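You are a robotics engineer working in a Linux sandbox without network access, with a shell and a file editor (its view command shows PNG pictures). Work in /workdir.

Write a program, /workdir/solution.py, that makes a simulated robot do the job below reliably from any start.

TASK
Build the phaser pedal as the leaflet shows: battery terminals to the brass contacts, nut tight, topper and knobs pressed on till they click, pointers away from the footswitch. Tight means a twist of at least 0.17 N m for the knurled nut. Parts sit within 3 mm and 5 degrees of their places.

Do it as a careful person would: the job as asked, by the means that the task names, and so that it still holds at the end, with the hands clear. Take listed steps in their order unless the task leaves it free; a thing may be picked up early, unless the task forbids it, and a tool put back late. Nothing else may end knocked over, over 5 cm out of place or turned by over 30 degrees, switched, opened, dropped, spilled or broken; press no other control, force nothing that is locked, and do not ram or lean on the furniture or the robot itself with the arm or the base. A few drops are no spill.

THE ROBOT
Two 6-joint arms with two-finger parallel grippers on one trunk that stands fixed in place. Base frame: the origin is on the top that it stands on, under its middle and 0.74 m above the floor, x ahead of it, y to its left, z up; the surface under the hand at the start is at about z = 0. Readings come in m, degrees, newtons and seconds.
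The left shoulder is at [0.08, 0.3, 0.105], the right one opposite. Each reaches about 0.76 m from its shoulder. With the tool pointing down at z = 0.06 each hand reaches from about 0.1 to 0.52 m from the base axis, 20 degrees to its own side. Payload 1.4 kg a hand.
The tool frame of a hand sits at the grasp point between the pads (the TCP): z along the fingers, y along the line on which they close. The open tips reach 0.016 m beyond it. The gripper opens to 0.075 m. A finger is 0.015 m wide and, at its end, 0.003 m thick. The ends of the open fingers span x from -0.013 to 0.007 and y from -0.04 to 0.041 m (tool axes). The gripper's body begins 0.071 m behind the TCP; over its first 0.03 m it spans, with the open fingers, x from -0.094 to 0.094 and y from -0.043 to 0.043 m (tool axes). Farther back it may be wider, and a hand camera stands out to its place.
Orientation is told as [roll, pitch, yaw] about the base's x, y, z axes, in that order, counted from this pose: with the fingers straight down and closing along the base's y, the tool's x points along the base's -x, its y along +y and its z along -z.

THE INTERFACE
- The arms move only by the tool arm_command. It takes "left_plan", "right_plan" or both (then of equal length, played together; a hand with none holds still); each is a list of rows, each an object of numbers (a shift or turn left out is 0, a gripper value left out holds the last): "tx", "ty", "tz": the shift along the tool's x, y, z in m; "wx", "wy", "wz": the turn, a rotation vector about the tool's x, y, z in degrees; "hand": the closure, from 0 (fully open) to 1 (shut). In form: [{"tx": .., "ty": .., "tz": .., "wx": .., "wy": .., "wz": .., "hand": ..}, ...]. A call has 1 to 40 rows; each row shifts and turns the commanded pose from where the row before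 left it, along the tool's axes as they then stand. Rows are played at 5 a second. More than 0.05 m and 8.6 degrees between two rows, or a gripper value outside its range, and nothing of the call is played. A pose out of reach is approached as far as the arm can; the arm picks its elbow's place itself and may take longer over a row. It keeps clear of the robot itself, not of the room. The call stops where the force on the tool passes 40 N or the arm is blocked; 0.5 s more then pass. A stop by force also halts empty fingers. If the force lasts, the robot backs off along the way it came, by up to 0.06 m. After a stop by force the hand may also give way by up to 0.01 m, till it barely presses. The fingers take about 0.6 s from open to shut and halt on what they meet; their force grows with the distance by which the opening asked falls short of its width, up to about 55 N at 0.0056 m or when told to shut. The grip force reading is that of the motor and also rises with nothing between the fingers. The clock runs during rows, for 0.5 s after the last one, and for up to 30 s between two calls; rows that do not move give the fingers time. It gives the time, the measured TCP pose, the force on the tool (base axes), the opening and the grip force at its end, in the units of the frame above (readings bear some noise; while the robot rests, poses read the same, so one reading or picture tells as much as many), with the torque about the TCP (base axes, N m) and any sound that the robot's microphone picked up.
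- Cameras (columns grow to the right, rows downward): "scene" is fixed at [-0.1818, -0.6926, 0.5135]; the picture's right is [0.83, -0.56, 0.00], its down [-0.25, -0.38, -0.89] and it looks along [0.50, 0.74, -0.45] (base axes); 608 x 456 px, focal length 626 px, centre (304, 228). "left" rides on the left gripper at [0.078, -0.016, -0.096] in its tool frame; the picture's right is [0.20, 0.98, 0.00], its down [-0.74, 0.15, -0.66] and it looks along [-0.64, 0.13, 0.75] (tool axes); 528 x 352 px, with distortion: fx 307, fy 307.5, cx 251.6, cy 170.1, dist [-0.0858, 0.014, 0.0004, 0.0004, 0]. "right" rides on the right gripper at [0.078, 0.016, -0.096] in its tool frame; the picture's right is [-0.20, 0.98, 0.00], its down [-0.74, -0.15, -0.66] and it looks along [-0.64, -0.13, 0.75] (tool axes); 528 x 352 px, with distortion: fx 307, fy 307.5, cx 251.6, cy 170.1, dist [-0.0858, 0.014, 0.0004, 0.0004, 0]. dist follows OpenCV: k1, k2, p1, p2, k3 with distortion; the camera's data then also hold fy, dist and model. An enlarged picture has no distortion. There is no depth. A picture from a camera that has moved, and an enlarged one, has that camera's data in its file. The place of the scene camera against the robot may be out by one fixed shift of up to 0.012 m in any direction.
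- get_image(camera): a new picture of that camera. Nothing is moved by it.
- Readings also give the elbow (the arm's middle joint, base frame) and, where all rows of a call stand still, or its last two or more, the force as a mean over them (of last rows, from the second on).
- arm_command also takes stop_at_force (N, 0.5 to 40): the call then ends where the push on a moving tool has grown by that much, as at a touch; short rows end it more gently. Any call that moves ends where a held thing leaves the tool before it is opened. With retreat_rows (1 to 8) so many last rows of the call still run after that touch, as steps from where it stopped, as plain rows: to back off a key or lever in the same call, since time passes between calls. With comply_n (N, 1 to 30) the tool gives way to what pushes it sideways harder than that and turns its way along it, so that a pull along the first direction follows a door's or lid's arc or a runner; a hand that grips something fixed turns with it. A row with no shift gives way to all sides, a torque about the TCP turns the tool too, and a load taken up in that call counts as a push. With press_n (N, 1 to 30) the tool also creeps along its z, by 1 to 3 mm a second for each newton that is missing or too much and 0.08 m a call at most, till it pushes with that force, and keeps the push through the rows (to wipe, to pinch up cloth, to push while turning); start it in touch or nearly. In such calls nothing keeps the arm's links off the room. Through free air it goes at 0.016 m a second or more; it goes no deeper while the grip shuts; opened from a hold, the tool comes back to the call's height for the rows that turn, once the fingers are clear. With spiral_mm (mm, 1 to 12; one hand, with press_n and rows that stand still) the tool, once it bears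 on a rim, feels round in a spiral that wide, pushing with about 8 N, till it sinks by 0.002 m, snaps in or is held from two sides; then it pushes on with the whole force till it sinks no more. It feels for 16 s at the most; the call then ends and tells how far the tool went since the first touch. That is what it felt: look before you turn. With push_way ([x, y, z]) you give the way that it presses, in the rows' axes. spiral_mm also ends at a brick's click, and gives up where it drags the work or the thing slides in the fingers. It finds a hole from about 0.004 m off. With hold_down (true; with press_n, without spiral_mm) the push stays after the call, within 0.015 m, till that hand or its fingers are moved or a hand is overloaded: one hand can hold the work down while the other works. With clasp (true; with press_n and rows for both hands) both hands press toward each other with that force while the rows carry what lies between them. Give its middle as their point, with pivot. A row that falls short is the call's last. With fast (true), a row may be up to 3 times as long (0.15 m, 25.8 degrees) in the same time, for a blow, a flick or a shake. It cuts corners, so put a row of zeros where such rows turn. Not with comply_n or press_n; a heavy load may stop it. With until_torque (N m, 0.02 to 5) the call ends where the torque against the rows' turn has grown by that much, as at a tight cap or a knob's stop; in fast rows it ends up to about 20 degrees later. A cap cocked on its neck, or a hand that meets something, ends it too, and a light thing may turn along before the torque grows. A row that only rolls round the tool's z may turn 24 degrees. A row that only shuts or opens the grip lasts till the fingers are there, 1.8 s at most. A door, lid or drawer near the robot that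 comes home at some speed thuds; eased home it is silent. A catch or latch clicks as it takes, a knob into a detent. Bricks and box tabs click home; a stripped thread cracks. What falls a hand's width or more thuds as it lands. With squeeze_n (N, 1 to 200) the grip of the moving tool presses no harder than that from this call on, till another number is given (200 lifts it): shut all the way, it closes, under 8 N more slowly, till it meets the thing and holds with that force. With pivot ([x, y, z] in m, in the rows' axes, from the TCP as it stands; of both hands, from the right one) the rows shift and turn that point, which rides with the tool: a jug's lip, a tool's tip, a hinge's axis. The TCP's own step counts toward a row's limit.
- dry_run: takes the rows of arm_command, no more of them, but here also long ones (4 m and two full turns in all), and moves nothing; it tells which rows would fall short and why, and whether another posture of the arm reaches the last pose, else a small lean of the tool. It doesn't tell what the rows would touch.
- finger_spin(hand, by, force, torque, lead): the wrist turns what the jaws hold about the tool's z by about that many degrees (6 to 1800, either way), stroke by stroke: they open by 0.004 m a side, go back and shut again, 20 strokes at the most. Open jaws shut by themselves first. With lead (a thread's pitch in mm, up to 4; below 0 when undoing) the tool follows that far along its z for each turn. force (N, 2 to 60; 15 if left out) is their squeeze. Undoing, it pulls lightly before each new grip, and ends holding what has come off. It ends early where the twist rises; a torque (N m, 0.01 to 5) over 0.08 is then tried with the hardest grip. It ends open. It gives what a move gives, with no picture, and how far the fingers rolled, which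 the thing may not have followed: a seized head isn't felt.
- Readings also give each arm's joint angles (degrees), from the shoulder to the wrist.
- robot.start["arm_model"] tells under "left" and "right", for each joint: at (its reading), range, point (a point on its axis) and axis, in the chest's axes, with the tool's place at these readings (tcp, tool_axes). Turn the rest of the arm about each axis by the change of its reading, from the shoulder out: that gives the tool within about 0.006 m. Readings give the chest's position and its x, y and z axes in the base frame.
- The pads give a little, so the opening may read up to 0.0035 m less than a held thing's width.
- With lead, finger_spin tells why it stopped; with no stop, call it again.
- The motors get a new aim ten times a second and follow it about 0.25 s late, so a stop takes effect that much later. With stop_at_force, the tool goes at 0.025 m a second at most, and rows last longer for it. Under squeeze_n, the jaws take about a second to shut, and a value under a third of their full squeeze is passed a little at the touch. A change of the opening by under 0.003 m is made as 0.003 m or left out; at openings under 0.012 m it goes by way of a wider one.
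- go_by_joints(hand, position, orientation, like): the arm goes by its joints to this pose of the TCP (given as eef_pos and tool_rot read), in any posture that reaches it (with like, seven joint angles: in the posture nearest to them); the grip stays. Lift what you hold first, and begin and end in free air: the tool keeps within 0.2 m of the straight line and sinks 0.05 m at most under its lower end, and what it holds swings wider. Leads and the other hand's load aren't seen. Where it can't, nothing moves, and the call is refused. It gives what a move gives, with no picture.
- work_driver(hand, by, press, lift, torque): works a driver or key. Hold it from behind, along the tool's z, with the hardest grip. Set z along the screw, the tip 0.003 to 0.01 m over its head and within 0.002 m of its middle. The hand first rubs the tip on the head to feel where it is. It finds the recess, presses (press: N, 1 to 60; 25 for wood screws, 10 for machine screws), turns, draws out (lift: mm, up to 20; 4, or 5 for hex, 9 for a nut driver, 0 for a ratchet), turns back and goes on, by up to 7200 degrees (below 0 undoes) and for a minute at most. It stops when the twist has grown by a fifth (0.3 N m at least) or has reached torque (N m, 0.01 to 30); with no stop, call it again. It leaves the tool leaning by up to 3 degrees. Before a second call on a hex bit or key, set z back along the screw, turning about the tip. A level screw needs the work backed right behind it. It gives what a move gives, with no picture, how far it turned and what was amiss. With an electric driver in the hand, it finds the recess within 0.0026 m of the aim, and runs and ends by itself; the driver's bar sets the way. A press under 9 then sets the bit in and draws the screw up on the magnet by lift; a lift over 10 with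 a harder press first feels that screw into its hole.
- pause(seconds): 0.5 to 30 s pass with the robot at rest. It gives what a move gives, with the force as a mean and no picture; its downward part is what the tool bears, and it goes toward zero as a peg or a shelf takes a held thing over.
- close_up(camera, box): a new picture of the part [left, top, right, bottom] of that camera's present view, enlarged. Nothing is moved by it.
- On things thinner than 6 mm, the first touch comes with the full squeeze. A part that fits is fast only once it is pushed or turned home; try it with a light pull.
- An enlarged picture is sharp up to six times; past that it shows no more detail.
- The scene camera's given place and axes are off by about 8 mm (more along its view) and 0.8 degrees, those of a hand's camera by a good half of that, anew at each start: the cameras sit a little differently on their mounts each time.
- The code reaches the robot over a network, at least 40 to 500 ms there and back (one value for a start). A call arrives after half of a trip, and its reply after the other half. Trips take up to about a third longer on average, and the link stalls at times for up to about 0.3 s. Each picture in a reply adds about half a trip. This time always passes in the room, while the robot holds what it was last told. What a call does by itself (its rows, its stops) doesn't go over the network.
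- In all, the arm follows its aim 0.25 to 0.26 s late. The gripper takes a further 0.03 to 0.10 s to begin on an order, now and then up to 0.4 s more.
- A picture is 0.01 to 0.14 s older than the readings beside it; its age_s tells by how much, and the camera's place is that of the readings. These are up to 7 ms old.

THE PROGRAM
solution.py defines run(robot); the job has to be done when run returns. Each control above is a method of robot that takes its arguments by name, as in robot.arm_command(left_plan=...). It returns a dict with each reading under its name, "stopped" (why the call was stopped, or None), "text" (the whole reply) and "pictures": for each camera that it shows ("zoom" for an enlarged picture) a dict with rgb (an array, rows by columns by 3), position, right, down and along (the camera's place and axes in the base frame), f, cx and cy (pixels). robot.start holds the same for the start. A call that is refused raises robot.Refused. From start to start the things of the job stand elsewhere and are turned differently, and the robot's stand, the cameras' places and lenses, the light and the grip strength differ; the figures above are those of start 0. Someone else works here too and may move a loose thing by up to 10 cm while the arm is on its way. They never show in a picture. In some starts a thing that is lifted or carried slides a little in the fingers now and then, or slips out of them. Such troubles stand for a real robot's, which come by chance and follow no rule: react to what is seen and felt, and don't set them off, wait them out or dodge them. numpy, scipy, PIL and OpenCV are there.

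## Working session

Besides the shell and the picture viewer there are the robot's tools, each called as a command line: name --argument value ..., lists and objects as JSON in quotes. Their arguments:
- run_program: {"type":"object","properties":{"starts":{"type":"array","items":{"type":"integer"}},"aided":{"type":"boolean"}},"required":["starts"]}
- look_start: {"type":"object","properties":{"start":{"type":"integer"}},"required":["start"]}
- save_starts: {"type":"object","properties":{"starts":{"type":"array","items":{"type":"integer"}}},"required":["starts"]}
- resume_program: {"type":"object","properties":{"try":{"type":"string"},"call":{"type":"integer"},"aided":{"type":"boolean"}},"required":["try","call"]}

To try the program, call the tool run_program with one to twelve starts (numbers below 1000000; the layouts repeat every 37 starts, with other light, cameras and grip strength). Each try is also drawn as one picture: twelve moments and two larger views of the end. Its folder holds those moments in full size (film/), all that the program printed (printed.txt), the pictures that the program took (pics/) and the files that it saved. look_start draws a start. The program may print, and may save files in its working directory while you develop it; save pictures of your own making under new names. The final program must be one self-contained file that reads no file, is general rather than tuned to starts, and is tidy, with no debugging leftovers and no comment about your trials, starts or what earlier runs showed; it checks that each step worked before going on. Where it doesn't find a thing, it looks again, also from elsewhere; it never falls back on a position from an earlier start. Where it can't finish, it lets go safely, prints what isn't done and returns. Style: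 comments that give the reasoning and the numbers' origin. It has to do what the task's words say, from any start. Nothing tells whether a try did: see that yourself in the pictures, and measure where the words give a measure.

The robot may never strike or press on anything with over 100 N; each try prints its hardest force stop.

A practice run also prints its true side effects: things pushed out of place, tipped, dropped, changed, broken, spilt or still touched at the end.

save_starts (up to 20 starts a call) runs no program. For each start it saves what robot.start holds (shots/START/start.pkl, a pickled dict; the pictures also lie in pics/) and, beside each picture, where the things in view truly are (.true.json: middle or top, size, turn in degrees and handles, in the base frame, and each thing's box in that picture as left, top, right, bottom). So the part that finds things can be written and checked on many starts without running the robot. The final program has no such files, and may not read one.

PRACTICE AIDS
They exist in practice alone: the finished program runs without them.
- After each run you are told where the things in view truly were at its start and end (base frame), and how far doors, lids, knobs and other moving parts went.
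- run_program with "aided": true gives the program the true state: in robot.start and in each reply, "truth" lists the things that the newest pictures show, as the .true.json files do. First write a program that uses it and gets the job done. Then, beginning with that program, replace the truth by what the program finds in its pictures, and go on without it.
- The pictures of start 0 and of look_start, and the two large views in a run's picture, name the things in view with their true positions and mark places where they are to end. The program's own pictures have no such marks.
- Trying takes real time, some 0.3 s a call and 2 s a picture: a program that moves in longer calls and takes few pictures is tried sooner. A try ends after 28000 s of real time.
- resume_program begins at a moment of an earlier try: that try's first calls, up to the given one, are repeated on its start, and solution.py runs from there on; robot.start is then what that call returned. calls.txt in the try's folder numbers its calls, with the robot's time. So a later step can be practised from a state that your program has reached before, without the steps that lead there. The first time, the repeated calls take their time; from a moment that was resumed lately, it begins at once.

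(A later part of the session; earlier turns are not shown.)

View /workdir/tmp/a.png

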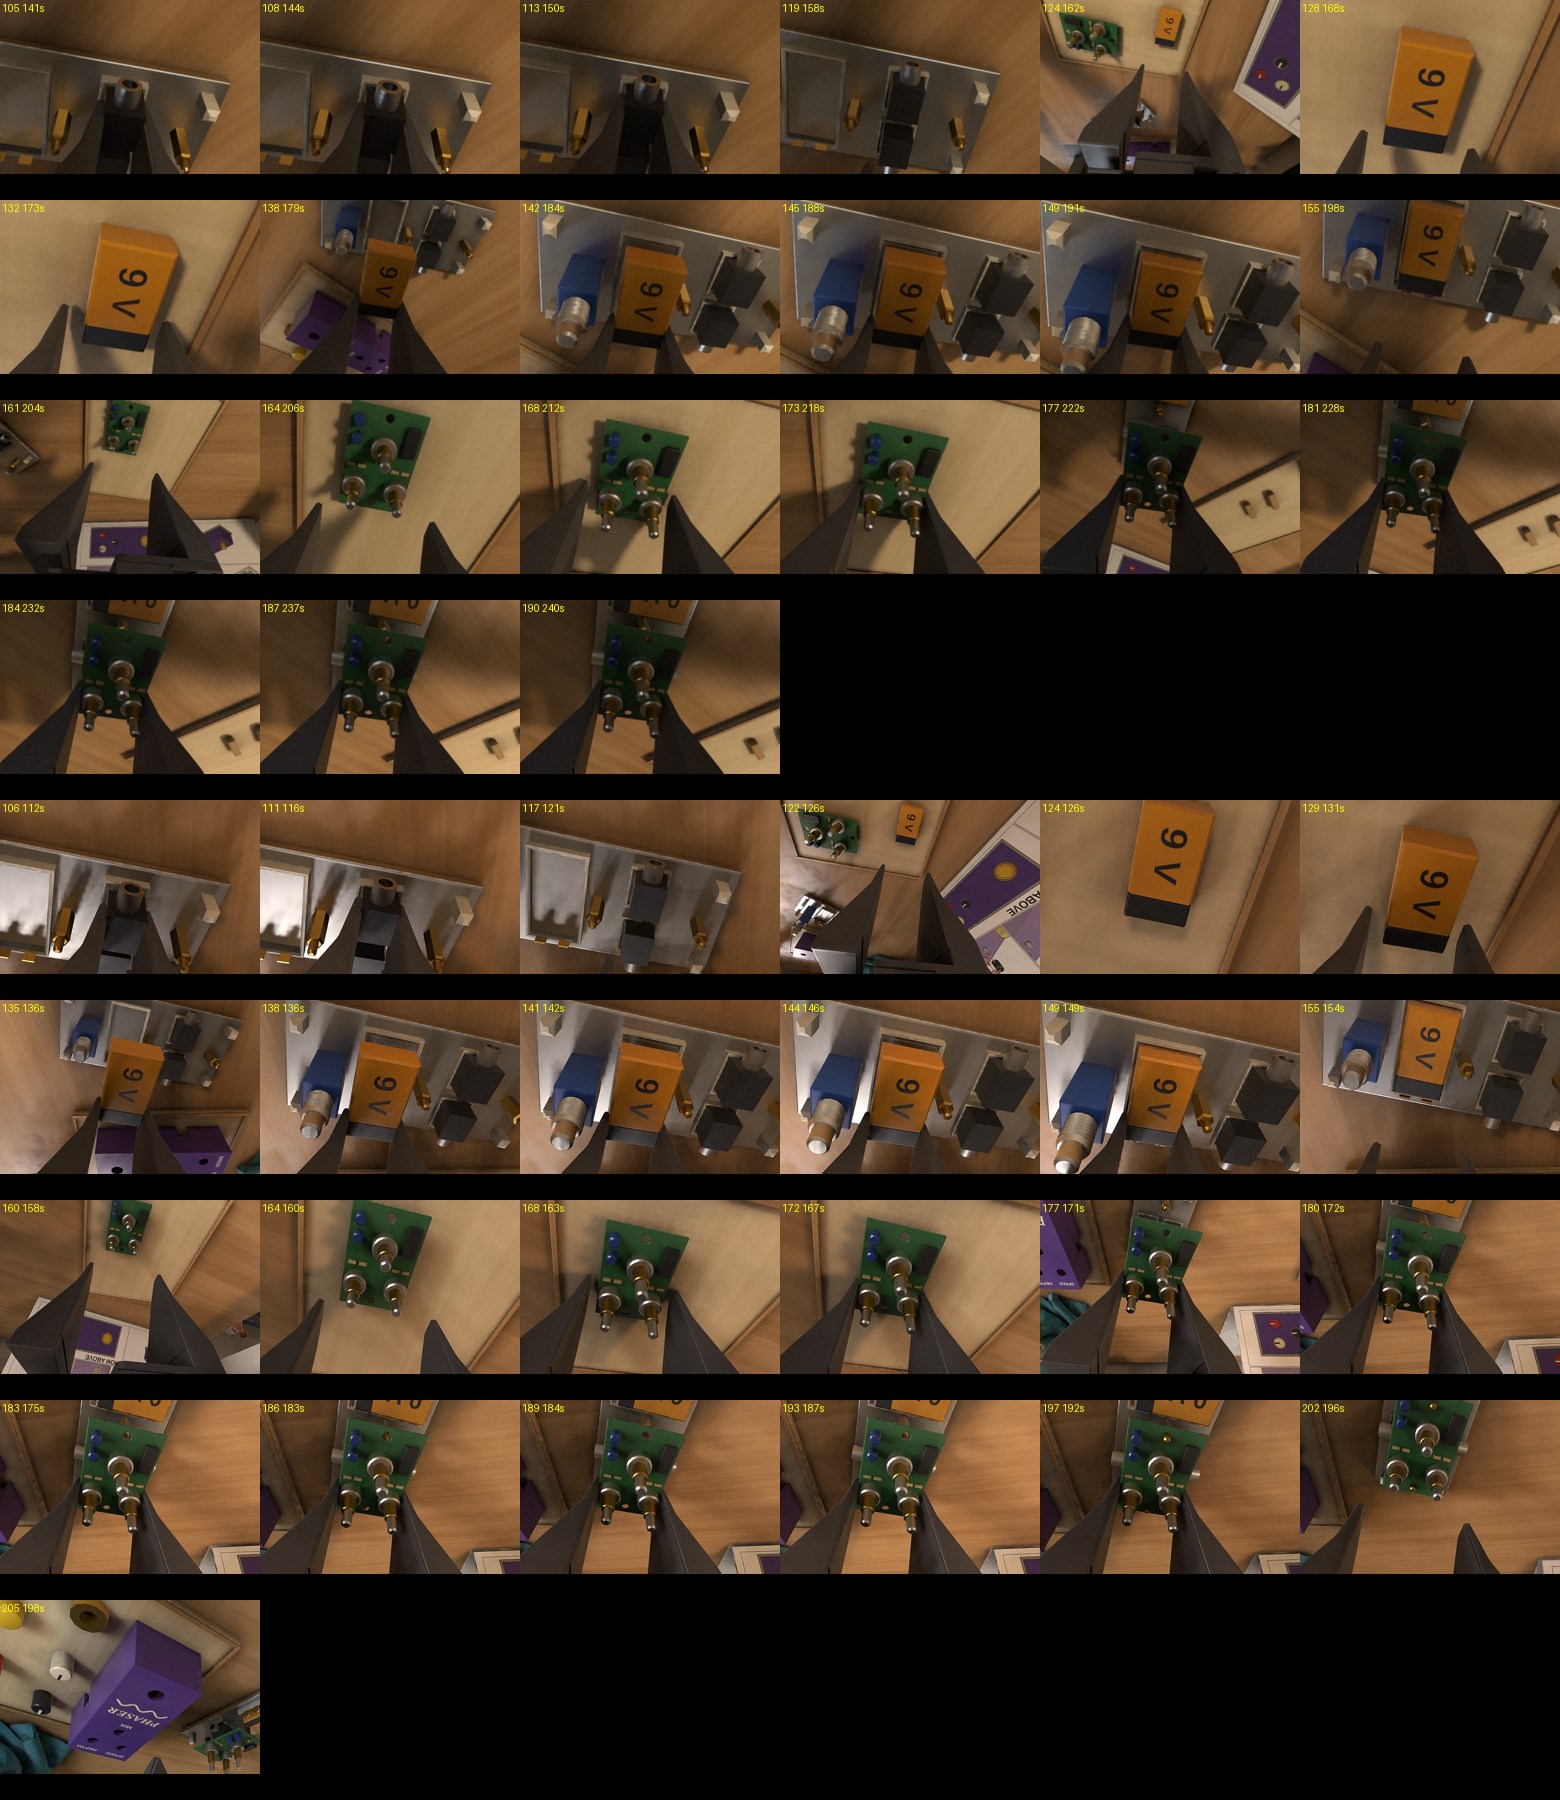

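View /workdir/runs/058_start33/pics/167_zoom.png

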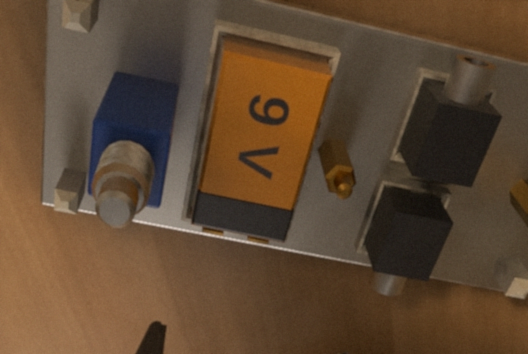

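```bash
cd /workdir && sed -n 470,980p solution.py
```

```text
    return shape


def jack_shape():
    shape, nose = Shape(), Shape()
    shape.box(-8, 8, -9, 9, 0, 19.5)
    nose.post(0, 0, 0, 8.7, 5)
    nose.loop(ring(0, 0, 8.7, 3))
    return shape.add(nose, pose((0, -9, 10.2), roll=90))


def battery_shape():
    shape = Shape()
    shape.box(-12.8, 12.8, -21.1, 22.5, 0, 16.3)
    shape.loop([[-12.8, -11.4, 0], [-12.8, -11.4, 16.3], [12.8, -11.4, 16.3], [12.8, -11.4, 0]], closed=False)
    return shape


def board_shape():
    shape = Shape()
    shape.box(-34, 34, -23, 23, 0, 1.6, (0.5, 0, 1))
    for x in STANDOFFS:
        shape.loop(ring(x - BOARD_X, 0, 1.6, 2.69, 16))
    for x, y in POTS:
        x -= BOARD_X
        shape.post(x, y, 1.6, 9.8, 7.8)
        shape.prism(ring(x, y, 9.8, 7.8), ring(x, y, 11.2, 6.83), (0, 0, 0.7))
        shape.post(x, y, 11.2, 22.3, 4.23)
        shape.post(x, y, 22.3, 33, 3, (0.5, 1, 0.5))
        shape.prism(ring(x, y, 33, 3), ring(x, y, 34, 2), (0, 0, 0.7))
    shape.box(-27.1, -9.3, 12.1, 19.9, 1.6, 5.6)
    return shape


def shell_shape():
    shape = Shape()
    shape.box(-72, 72, -29.1, 29.1, 0, SHELL_HEIGHT)
    shape.loop(ring(FOOTSWITCH_X, 0, SHELL_HEIGHT, 6.57))
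    for x, y in POTS:
        shape.loop(ring(x, y, SHELL_HEIGHT, 4.96))
    for y in (-29.1, 29.1):
        shape.loop([[21.6, y, 0], [21.6, y, 17.3], [34.3, y, 17.3], [34.3, y, 0]], closed=False)
    return shape


def nut_shape():
    shape = Shape()
    shape.prism(ring(0, 0, 0, 12.63, 12), ring(0, 0, 9, 12.63, 12), (1, 0.3, 1))
    for z in (0, 9):
        shape.loop(ring(0, 0, z, 6.38))
    return shape


def topper_shape():
    shape = Shape()
    shape.post(0, 0, 0, 12, 10)
    shape.solid(ring(0, 0, 12, 10), ring(0, 0, 13.5, 6))
    shape.loop(ring(0, 0, 0, 4.3))
    return shape


def knob_shape():
    shape = Shape()
    shape.post(0, 0, 0, 16, 8)
    shape.prism(ring(0, 0, 16, 8), ring(0, 0, 17, 7), (0, 0, 0.7))
    shape.loop(rect(0.6, 7.4, -1, 1, 17.2), 2)
    shape.loop(ring(0, 0, 0, 3.3))
    return shape


def gripper_shape(opening):
    return shaped_gripper(round(float(opening), 1))


@lru_cache(maxsize=16)
def shaped_gripper(opening):
    """The two fingers, which flare away from the camera, and the body behind them (tool axes)."""
    levels = [rect(-3.4, 7.6, -0.45, 1.54, 16), rect(-27.6, 8.0, 0.37, 6.42, -12.9),
              rect(-45.4, 9.4, 1.0, 14.76, -35), rect(-59.8, 9.5, 1.48, 21.29, -52)]
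    finger, shape = Shape(), Shape()
    for k in range(3):
        finger.prism(levels[k], levels[k + 1], (k == 0, 1, 0))
    finger.solid(levels[3], rect(-94, 12, 1.5, 26, -71))
    for side in (-1, 1):
        shape.add(finger, np.diag([1, side, 1, 1]) @ pose((0, opening / 2, 0)))
    shape.solid(rect(-94, 20, -43, 43, -71), rect(-94, 20, -43, 43, -160))
    return shape


def bracket_shape():
    """The rest of the gripper's body, on the camera's side, where it hides nothing from that camera."""
    shape = Shape()
    shape.box(20, 100, -43, 43, -160, -71)
    return shape


@dataclass(eq=False)
class Kind:
    """What is known beforehand of one kind of part."""
    shape: Shape
    colour: tuple           # log red/green, log blue/green and log green, as Picture.log has them; one or more
    mark: tuple             # a point at which that colour shows
    patch: float            # about how wide the colour is there
    dark: tuple = ()        # points that are darker than the rest of their face; they tell how it is turned
    period: float = 360     # the turn after which it looks the same; 0 where it is round
    pointer: int = 0        # 1 where it has a light pointer, -1 where a dark one
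    stands: tuple = (6.0, 3.0)      # the height of its underside, give or take: on its tray or else on the table
    holds: tuple = ()       # where the fingertips may go, and its width there; the best first
    dodge: tuple = (0, 0, 0)    # how far the fingertips move from there for each degree by which the hand leans
    turns: tuple = (0, 180)     # the headings with which a hand can hold it
    pinches: tuple = ()     # heading, middle and width of each line along which it can be pinched to be shifted
    tilts: tuple = ()       # by about how much it may lean after a fall
    squeeze: float = 25.0   # newtons
    entry: float = 0.0      # how far above its seat it first meets the pedal
    rest: float = 0.0       # how far above its seat it stops under a light push
    snaps: bool = False


ANY_WAY = range(-165, 181, 15)
BASE = Kind(base_shape(), (-0.26, 0.46, 4.3), (FOOTSWITCH_X, 0, 25), 18, stands=(1.5, 0.3))
JACK = Kind(jack_shape(), (0.07, -0.09, 4.15), (0, 0, 15), 16, tilts=(0, 30, 60, 90),
            holds=(((0, 0, 8), 16),), turns=(-90, 90), entry=5.0,
            pinches=((90, (0, 0, 9.8), 16), (0, (0, -4.35, 10.2), 26.7)))
# Footswitch and standoff leave the fingers no room by the battery's middle, so it is held by its black cap.
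# A hand that leans would come down on the footswitch's plunger, unless it holds on still nearer the end.
BATTERY = Kind(battery_shape(), (0.39, -0.84, 4.9), (0, 5, 10), 26, tilts=(0, 25, 55, 90),
               dark=((0, -16, 16.3), (-12.8, -16, 8), (12.8, -16, 8)),
               holds=(((0, -16.5, 7.3), 25.6),), dodge=(0, -0.5, 0.2), turns=(-90,), squeeze=40, entry=6.0,
               pinches=((90, (0, 0.7, 8.2), 25.6), (0, (0, -0.4, 8.2), 45.8)))
# The board's green looks warmer where it faces the tray. Off its rails, its edges lie too low for the fingers, and it
# is held by the bushings of two pots.
BOARD = Kind(board_shape(), ((-0.34, -0.43, 4.6), (-0.12, -0.47, 4.5)), (0, 0, 1.6), 46, stands=(15.0, 7.5),
             tilts=(0, 20, 50, 100, 120, 180), holds=(((15, 0, -5), 46), ((14.5, 0, 14.5), 36.5)),
             entry=PIN_TOP - STANDOFF_TOP, pinches=((0, (14.5, 0, 0.8), 46), (90, (0, 0, 0.8), 68)))
# Where small parts stand close by the shell, it is held high enough for the fingertips to stay above them.
SHELL = Kind(shell_shape(), (0.32, 0.47, 4.25), (0, 0, 36), 80, tilts=(0, 15, 35), entry=23.0,
             dark=tuple((x, y, SHELL_HEIGHT) for x, y in POTS + [(FOOTSWITCH_X, 0)]),
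             holds=tuple(((x, 0, z), 58.2) for x, z in ((0, 16), (0, 26), (-25, 26), (25, 26))),
             pinches=tuple((0, (x, 0, 31), 58.2) for x in (0, -25, 25)))
NUT = Kind(nut_shape(), (0.30, -0.68, 4.3), (0, 0, 7), 22, period=30, tilts=(0, 25, 55, 90),
           holds=(((0, 0, 1.8), NUT_WIDTH),), turns=ANY_WAY, squeeze=50, entry=19.0, rest=6.4,
           pinches=tuple((turn, (0, 0, 4.5), NUT_WIDTH) for turn in range(15, 180, 30)))
ROUND = dict(period=0, tilts=(0, 25, 60, 90, 120, 155, 180), turns=ANY_WAY, squeeze=50, snaps=True)
TOPPER = Kind(topper_shape(), (0.24, -1.15, 5.05), (0, 0, 12), 18, holds=(((0, 0, 3), 20),), entry=9.0, rest=1.3,
              pinches=tuple((turn, (0, 0, 6), 20) for turn in range(0, 180, 10)), **ROUND)
KNOB = dict(shape=knob_shape(), mark=(0, 0, 17), patch=14, holds=(((0, 0, 4.5), 16),), entry=10.8, rest=1.0,
            pinches=tuple((turn, (0, 0, 8), 16) for turn in range(0, 180, 10)), **ROUND)
BLACK_KNOB = Kind(colour=(0.07, -0.10, 4.05), pointer=1, **KNOB)
CREAM_KNOB = Kind(colour=(0.12, -0.22, 5.15), pointer=-1, **KNOB)
RED_KNOB = Kind(colour=(0.98, -0.15, 4.15), pointer=1, **KNOB)


# ---------------------------------------------------------------------------------------------
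# The arms.
# ---------------------------------------------------------------------------------------------

class Trouble(Exception):
    """A step could not be done."""


def camera_pose(data):
    out = pose(1000 * np.array(data["position"]))
    out[:3, :3] = Rotation.from_matrix(np.c_[data["right"], data["down"], data["along"]]).as_matrix()
    return out


WIDEST = 75.0       # the gripper's opening
TIP = 16.0          # how far the fingertips reach beyond the TCP


class Arm(Uncertain):
    """One arm. Its true pose is its reading, corrected by six joint offsets and by the momentary slack."""

    JOINTS = [0, 1, 3, 4, 5, 6]     # the third of the seven readings is not a joint
    # Friction lets each joint rest about this far (degrees) behind its aim, either way.
    PLAY = np.array([0.13, 0.25, 0.25, 0.22, 0.20, 0.15])
    # The joints act as springs of 80 and 10 N m a radian: their lag against the force read under a steady push.
    STIFFNESS = np.radians([80, 80, 80, 10, 10, 10])
    # What constant offsets leave unexplained: backlash and bending, which change as the arm moves.
    SLACK = np.array([0.9, 0.9, 0.9, 0.25, 0.25, 0.25])
    TOUCH = 5.0     # newtons; in free air, friction alone reads as an upward push of up to 4

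    def __init__(self, robot, belief, side):
        self.robot, self.belief, self.side = robot, belief, side
        self.sign = 1 if side == "left" else -1
        start = robot.start
        model, chest = start["arm_model"][side], 1000 * np.array(start["chest position"])
        self.zero = np.array(model["at"])[self.JOINTS]
        self.range = np.array(model["range"])[self.JOINTS]
        self.points = chest + 1000 * np.array(model["point"])[self.JOINTS]
        axes = np.array(model["axis"])[self.JOINTS]
        self.axes = axes / np.linalg.norm(axes, axis=1, keepdims=True)
        self.home = pose(chest + 1000 * np.array(model["tcp"]))
        self.home[:3, :3] = Rotation.from_matrix(np.array(model["tool_axes"]).T).as_matrix()

        # The tool is said to lie 2 to 6 degrees from its reading: about 2 degrees a joint.
        self.offsets, self.slack = np.zeros(6), np.zeros(6)
        self.offset_slot = belief.claim(np.full(6, 2.0), self.correct_offsets)
        self.slack_slot = belief.claim(self.SLACK, self.correct_slack)
        self.q = self.zero
        self.take(start)
        self.aim = self.q
        self.load, self.load_width, self.heard = None, 0.0, []

        self.lens = start["pictures"][side]
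        self.told_mount = inv(self.chain(self.q)[0]) @ camera_pose(self.lens)
        self.camera = Frame(belief, self, self.told_mount, [6, 6, 6, 0.6, 0.6, 0.6])

    def correct_offsets(self, step):
        self.offsets = self.offsets + step

    def correct_slack(self, step):
        self.slack = self.slack + step

    def chain(self, q):
        """The tool's pose at these joint angles, and how it moves per degree of each joint."""
        link, points, axes = np.eye(4), [], []
        for point, axis, angle in zip(self.points, self.axes, np.radians(q - self.zero)):
            points.append(apply(link, point))
            axes.append(link[:3, :3] @ axis)
            turn = np.eye(4)
            turn[:3, :3] = cv2.Rodrigues(axis * angle)[0]
            turn[:3, 3] = point - turn[:3, :3] @ point
            link = link @ turn
        tool = link @ self.home
        return tool, np.c_[np.radians(np.cross(axes, tool[:3, 3] - points)), axes].T

    def solve(self, tool, q):
        """The joint angles near q that give this pose, and how far they miss it."""
        for _ in range(40):
            now, rates = self.chain(q)
            miss = gap(tool, now)
            if norm(miss) < 1e-3:
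                break
            step = np.linalg.solve(rates.T @ rates + 1e-3 * np.eye(6), rates.T @ miss)
            q = q + step * min(1, 20 / np.abs(step).max())
        return wrap(q), norm(miss)

    def pose(self):
        return nudge(self.chain(self.q + self.offsets)[0], self.slack)

    def rates(self):
        out = np.zeros((6, len(self.belief.cov)))
        out[:, self.offset_slot] = self.chain(self.q + self.offsets)[1]
        out[:, self.slack_slot] = np.eye(6)
        return out

    def swing_to(self, place):
        """The heading from the shoulder to a place."""
        x, y = place[:2] - self.points[0, :2]
        return np.degrees(np.arctan2(y, x))

    def joints_for(self, tool, margin=0.0):
        """The joint readings at which the tool truly has this pose; None where it is out of reach."""
        # The search starts from the rest posture, swung toward the goal with the wrist rolled to suit.
        swing = self.swing_to(tool[:3, 3])
        guess = np.r_[-self.sign * swing, self.zero[1:5], self.sign * wrap(yaw_of(tool) - swing)]
        q, miss = self.solve(nudge(tool, -self.slack), guess)
        q = q - self.offsets
        inside = np.all((q > self.range[:, 0] + margin) & (q < self.range[:, 1] - margin))
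        return q if miss < 0.1 and inside else None

    def reaches(self, *tools):
        """Plans keep two degrees from the joints' ends, for the corrections that later pictures bring."""
        return all(self.joints_for(tool, 2.0) is not None for tool in tools)

    def take(self, reply):
        """Takes in the readings. The farther the arm has moved, the less holds of its slack."""
        roll, pitch, yaw = reply[self.side + "_tool_rot"]
        q = self.solve(hand_pose(1000 * np.array(reply[self.side + "_eef_pos"]), yaw, pitch, roll),
                       np.array(reply[self.side + "_joint angles"])[self.JOINTS])[0]
        self.forget(np.exp(-(8 + np.abs(q - self.q).sum()) / 150))      # the 8 stands for the reading's own noise
        self.q = q
        self.opening = 1000 * reply[self.side + "_gripper_width"]
        self.push, self.twist = reply[self.side + "_force"][2], reply[self.side + "_moment"][2]

    def forget(self, kept):
        self.slack = self.slack * kept
        self.belief.fade(self.slack_slot, kept, self.SLACK * np.sqrt(1 - kept ** 2))

    def span(self):
        """The true gap between the fingers; on a load the pads give, and it reads less."""
        return self.opening if self.load is None else max(self.opening, self.load_width)

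    def box_round(self, points, margin):
        """The box of the camera's view that holds these points with a margin (mm) round them."""
        lens, size = self.lens, np.array(self.lens["rgb"].shape[1::-1])
        local = apply(inv(self.camera.pose()), points)
        if local[:, 2].min() < 30:
            return None
        flat = np.clip(local[:, :2] / local[:, 2:], -1.3, 1.3)
        flat = flat * (1 + lens["dist"][0] * (flat ** 2).sum(1, keepdims=True))
        pixels = lens["f"] * flat + (lens["cx"], lens["cy"])
        wanted = np.ptp(pixels, axis=0) + 2 * margin * lens["f"] / local[:, 2].mean()
        half = size / 2 * np.clip((wanted / size).max(), 1 / 5.5, 1)       # sharp up to six times
        middle = np.clip((pixels.min(0) + pixels.max(0)) / 2, half, size - half)
        return np.r_[middle - half, middle + half]

    def picture(self, box=None):
        """The hand camera's view, or a box of it, without distortion."""
        self.forget(0.99)       # even at rest the joints creep, by some tenths of a millimetre a minute
        height, width = self.lens["rgb"].shape[:2]
        box = [0, 0, width, height] if box is None else [int(round(v)) for v in box]
        return Picture(self.call(self.robot.close_up, camera=self.side, box=box)["pictures"]["zoom"], self.camera)

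    def rows(self, path):
        """One row for each set of joint aims. Rows count from the last aim, not from where the arm is."""
        rows, last = [], self.chain(self.aim)[0]
        for q in path:
            now = self.chain(q)[0]
            step = inv(last) @ now
            turn = Rotation.from_matrix(step[:3, :3]).as_rotvec(degrees=True)
            rows.append(dict(zip(("tx", "ty", "tz", "wx", "wy", "wz"), map(float, np.r_[step[:3, 3] / 1000, turn]))))
            last = now
        return rows

    def call(self, control, rows=None, **arguments):
        if rows is not None:
            arguments[self.side + "_plan"] = rows
        try:
            return control(**arguments)
        except self.robot.Refused as refusal:
            raise Trouble(f"a call for the {self.side} arm was refused ({refusal})") from refusal

    def clears(self, *tools):
        """Whether the arm can pass through these poses without meeting the robot's body; only the robot knows that."""
        aims = [self.aim] + [self.joints_for(tool) for tool in tools]
        if any(q is None for q in aims):
            return False
        path = [q for a, b in zip(aims, aims[1:]) for q in np.linspace(a, b, 2 + int(np.abs(b - a).max() / 25))[1:]]
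        text = self.call(self.robot.dry_run, self.rows(path))["text"]
        return "fall short" not in text

    def play(self, path, opening=None, **options):
        rows = self.rows(path)
        if opening is not None:
            rows[0]["hand"] = float(np.clip(1 - opening / WIDEST, 0, 1))
        reply = self.call(self.robot.arm_command, rows, **options)
        self.take(reply)
        self.aim = self.q if reply["stopped"] else path[-1]
        self.heard += [line for line in reply["text"].splitlines() if line.startswith("heard")]
        # The pads give by 3.5 mm at most; fingers that have closed further than that have lost their hold.
        if self.load is not None and self.opening < self.load_width - 6:
            lost, self.load = self.load, None
            lost.lose(fallen=True)
            raise Trouble(f"the {lost.name} slipped out of the fingers")
        return reply

    def run(self, path, opening=None, **options):
        """Plays a path of any length and comes to rest."""
        path = path + path[-1:]
        for first in range(0, len(path), 40):
            reply = self.play(path[first:first + 40], opening, **options)
            if reply["stopped"]:
                break
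        return reply

    def stay(self, rows=1, opening=None, **options):
        return self.play([self.aim] * rows, opening, **options)

    def route(self, tools, pace):
        """Joint aims, one a row, through these true poses at no more than pace (mm a row)."""
        path, begin, last, lag = [], self.pose(), self.q, self.aim - self.q
        for tool in tools:
            end = self.joints_for(tool)
            if end is None:
                raise Trouble(f"the {self.side} hand cannot reach {tool[:3, 3].round()}")
            step = gap(tool, begin)
            # The aim leads each joint by its play, in the direction in which that joint has to go.
            moving = np.clip((end - last) / 0.15, -1, 1)
            lead = self.PLAY * moving + np.clip(lag, -self.PLAY, self.PLAY) * (1 - np.abs(moving))
            # A row may turn by 8.6 degrees; the eased middle of a leg is 1.3 times as fast as its mean.
            rates = np.array([self.chain(q)[1] @ (end + lead - last - lag) for q in np.linspace(last, end, 5)])
            shift, turn = np.linalg.norm(rates.reshape(-1, 2, 3), axis=2).max(0)
            count = max(2, int(np.ceil(1.3 * max(shift / pace, turn / 7.8))))
            share = np.cumsum(np.minimum(np.sin(np.pi * (np.arange(count) + 0.5) / count), 0.7))
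            for part in share / share[-1]:
                q = last + part * (end - last)
                # The TCP lies 44 mm off the wrist's axis; it keeps to a straight line, except in a wide swing.
                if norm(step[3:]) < 15 or norm(step[:3]) < 30:
                    midway = self.chain(q + self.offsets)[0]
                    midway[:3, 3] = begin[:3, 3] + part * step[:3] - self.slack[:3]
                    q = self.solve(midway, q + self.offsets)[0] - self.offsets
                path.append(q + lag + (lead - lag) * part)
            begin, last, lag = tool, end, lead
        return path

    def go(self, *tools, pace=35.0, opening=None, **options):
        """Moves through these true poses in free air."""
        reply = self.run(self.route(tools, pace), opening, **options)
        # Unless the hand has met something, more lag than friction explains is sag; the next move makes up for it.
        if self.push < self.TOUCH:
            self.aim = self.q + np.clip(self.aim - self.q, -1.5 * self.PLAY, 1.5 * self.PLAY)
        if reply["stopped"] or "leant on" in reply["text"] or norm(gap(tools[-1], self.pose())[:3]) > 25:
            raise Trouble(f"the {self.side} hand was held up on its way")

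    def bearing(self, q, force):
        """How far beyond q the joints must aim for the tool to push straight down, without leaning or sliding."""
        return -force * np.degrees(self.chain(q + self.offsets)[1][2]) / 1000 / self.STIFFNESS

    def press(self, tool, force, pace=5.0, **options):
        """Moves the aim at pace (mm a row) to where the tool would push that hard at this true pose."""
        q = self.joints_for(tool)
        if q is None:
            raise Trouble(f"the {self.side} hand cannot reach {tool[:3, 3].round()}")
        return self.ease(q + self.bearing(q, force), pace, **options)

    def ease(self, aim, pace, **options):
        way = norm(gap(self.chain(aim)[0], self.chain(self.aim)[0]))
        return self.run(list(np.linspace(self.aim, aim, 2 + int(way / pace)))[1:], **options)

    def relax(self, opening=None):
        """Takes the push off, and only then opens the fingers."""
        if np.any(np.abs(self.aim - self.q) > 2 * self.PLAY):
            self.ease(self.q, 8.0)
        return self.stay(1, opening)

    def roll(self, begin, by, twirl, force=0.0, **options):
        """Turns the tool about its own axis from the true pose begin, at twirl degrees a row, pushing with a force."""
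        count = int(np.ceil(abs(by) / twirl)) + 1
        share = np.cumsum(np.r_[0, 0.5, np.ones(count - 2), 0.5])
        aims = [self.joints_for(begin @ pose(yaw=turn)) for turn in by * share / share[-1]]
        if any(q is None for q in aims):
            raise Trouble(f"the {self.side} hand cannot turn that far")
        lead = self.PLAY * np.clip(np.gradient(aims, axis=0) / 0.05, -1, 1)
        path = np.array([q + ahead + self.bearing(q, force) for q, ahead in zip(aims, lead)])
        # What differs at the outset is made up over the first rows.
        path += np.outer(np.maximum(1 - np.arange(len(path)) / min(4, count), 0), self.aim - path[0])
        return self.run(list(path[1:]), fast=twirl > 8, **options)


# ---------------------------------------------------------------------------------------------
# Seeing: a shape is slid over a picture till it locks on, then fitted in all six freedoms.
# ---------------------------------------------------------------------------------------------

def pixel_rates(picture, camera, at, points):
    """How these points of a thing move in the picture (N x 2 x 6) with each step of its pose."""
    arms = points @ at[:3, :3].T
    local = apply(inv(camera), arms + at[:3, 3])
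    slope = np.stack([camera[:3, k] - local[:, k, None] / local[:, 2:] * camera[:3, 2] for k in (0, 1)], 1)
    slope *= picture.f / local[:, 2, None, None]
    return np.concatenate([slope, np.radians(np.cross(arms[:, None], slope))], 2)


class Sighting:
    """One thing in one picture, expected at a pose with a doubt (6 x 6) as the camera sees it."""

    def __init__(self, picture, shape, expected, doubt, screens):
        self.picture, self.shape, self.screens = picture, shape, screens
        self.camera = picture.camera.pose()
        self.expected, self.doubt, self.at = expected, doubt + 1e-6 * np.eye(6), expected
        self.rough, self.match, self.length, self.whole = -1.0, 0.0, 0.0, 1.0

    def outline(self, spacing=4.0):
        return Outline(self.picture, self.camera, self.shape, self.at, self.screens, spacing)

    def surprise(self):
        step = gap(self.at, self.expected)
        return step @ np.linalg.solve(self.doubt, step)

    def merit(self):
        return self.match - self.surprise() / 400

    def lock(self, most=40):
        """Tries all likely shifts in the picture, for a few likely changes of size and turn."""
        outline = self.outline(5.0)
        if len(outline.points) < 8:
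            return self
        some = slice(None, None, 1 + len(outline.points) // 160)
        pixels, weights, normals = outline.pixels[some], outline.weights[some], outline.normals[some]
        rates = pixel_rates(self.picture, self.camera, self.at, outline.points[some])
        shift = rates.mean(0)
        shift_doubt = shift @ self.doubt @ shift.T
        to_step = self.doubt @ shift.T @ np.linalg.inv(shift_doubt)

        # The ways in which the outline may still change once its shift is given, largest first.
        values, vectors = np.linalg.eigh(self.doubt - to_step @ shift @ self.doubt)
        root = vectors * np.sqrt(np.maximum(values, 0))
        across = np.einsum("nk,nkj->nj", normals, rates) @ root
        _, sizes, ways = np.linalg.svd(across / np.sqrt(len(across)), full_matrices=False)
        # The edge maps forgive 2 pixels, so changes are tried 3 pixels apart.
        grids = [np.arange(-n, n + 1) * 3 / max(size, 1e-6) for size in sizes[:3] for n in [min(int(0.9 * size), 5)]]
        changes = np.stack(np.meshgrid(*grids), -1).reshape(-1, 3)
        changes = changes[np.argsort((changes ** 2).sum(1))[:most]]

        here = shift @ gap(self.at, self.expected)
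        reach = np.clip(np.ceil(3.5 * np.sqrt(np.diag(shift_doubt)) / 2), 2, MARGIN).astype(int)
        shifts = 2.0 * np.stack(np.meshgrid(*[np.arange(-n, n + 1) for n in reach]), -1)
        unlikely = np.einsum("...i,ij,...j", shifts + here, np.linalg.inv(shift_doubt), shifts + here)
        maps = self.picture.edge_maps()
        turns = np.round(np.arctan2(normals[:, 1], normals[:, 0]) / np.pi * 8).astype(int) % 8
        self.length = outline.length(self.picture)
        best, share = -np.inf, min(1.0, 2 * self.length / outline.whole) ** 0.5
        for change in changes:
            step = root @ ways[:3].T @ change
            corners = np.clip(np.round((pixels + rates @ step - 0.5) / 2), 0, self.picture.size // 2 - 1)
            score = np.zeros(unlikely.shape, np.float32)
            for (u, v), turn, weight in zip(corners.astype(int) + MARGIN - reach, turns, weights / weights.sum()):
                score += np.float32(weight) * maps[turn, v:v + len(score), u:u + score.shape[1]]
            # A tenth more of the outline on edges outweighs a pose that is three deviations off.
            score = score * share - (unlikely + change @ change) / 90
            spot = np.unravel_index(score.argmax(), score.shape)
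            if score[spot] > best:
                best, best_step = score[spot], step + to_step @ shifts[spot]
        self.rough, self.at = float(best), nudge(self.at, best_step)
        return self

    def fit(self, spreads=(2.5, 1.5, 1.0)):
        """Draws the outline onto the nearest edges, heeding nearer ones (pixels) each round."""
        picture, firmness = self.picture, np.linalg.inv(self.doubt)
        for spread in spreads:
```

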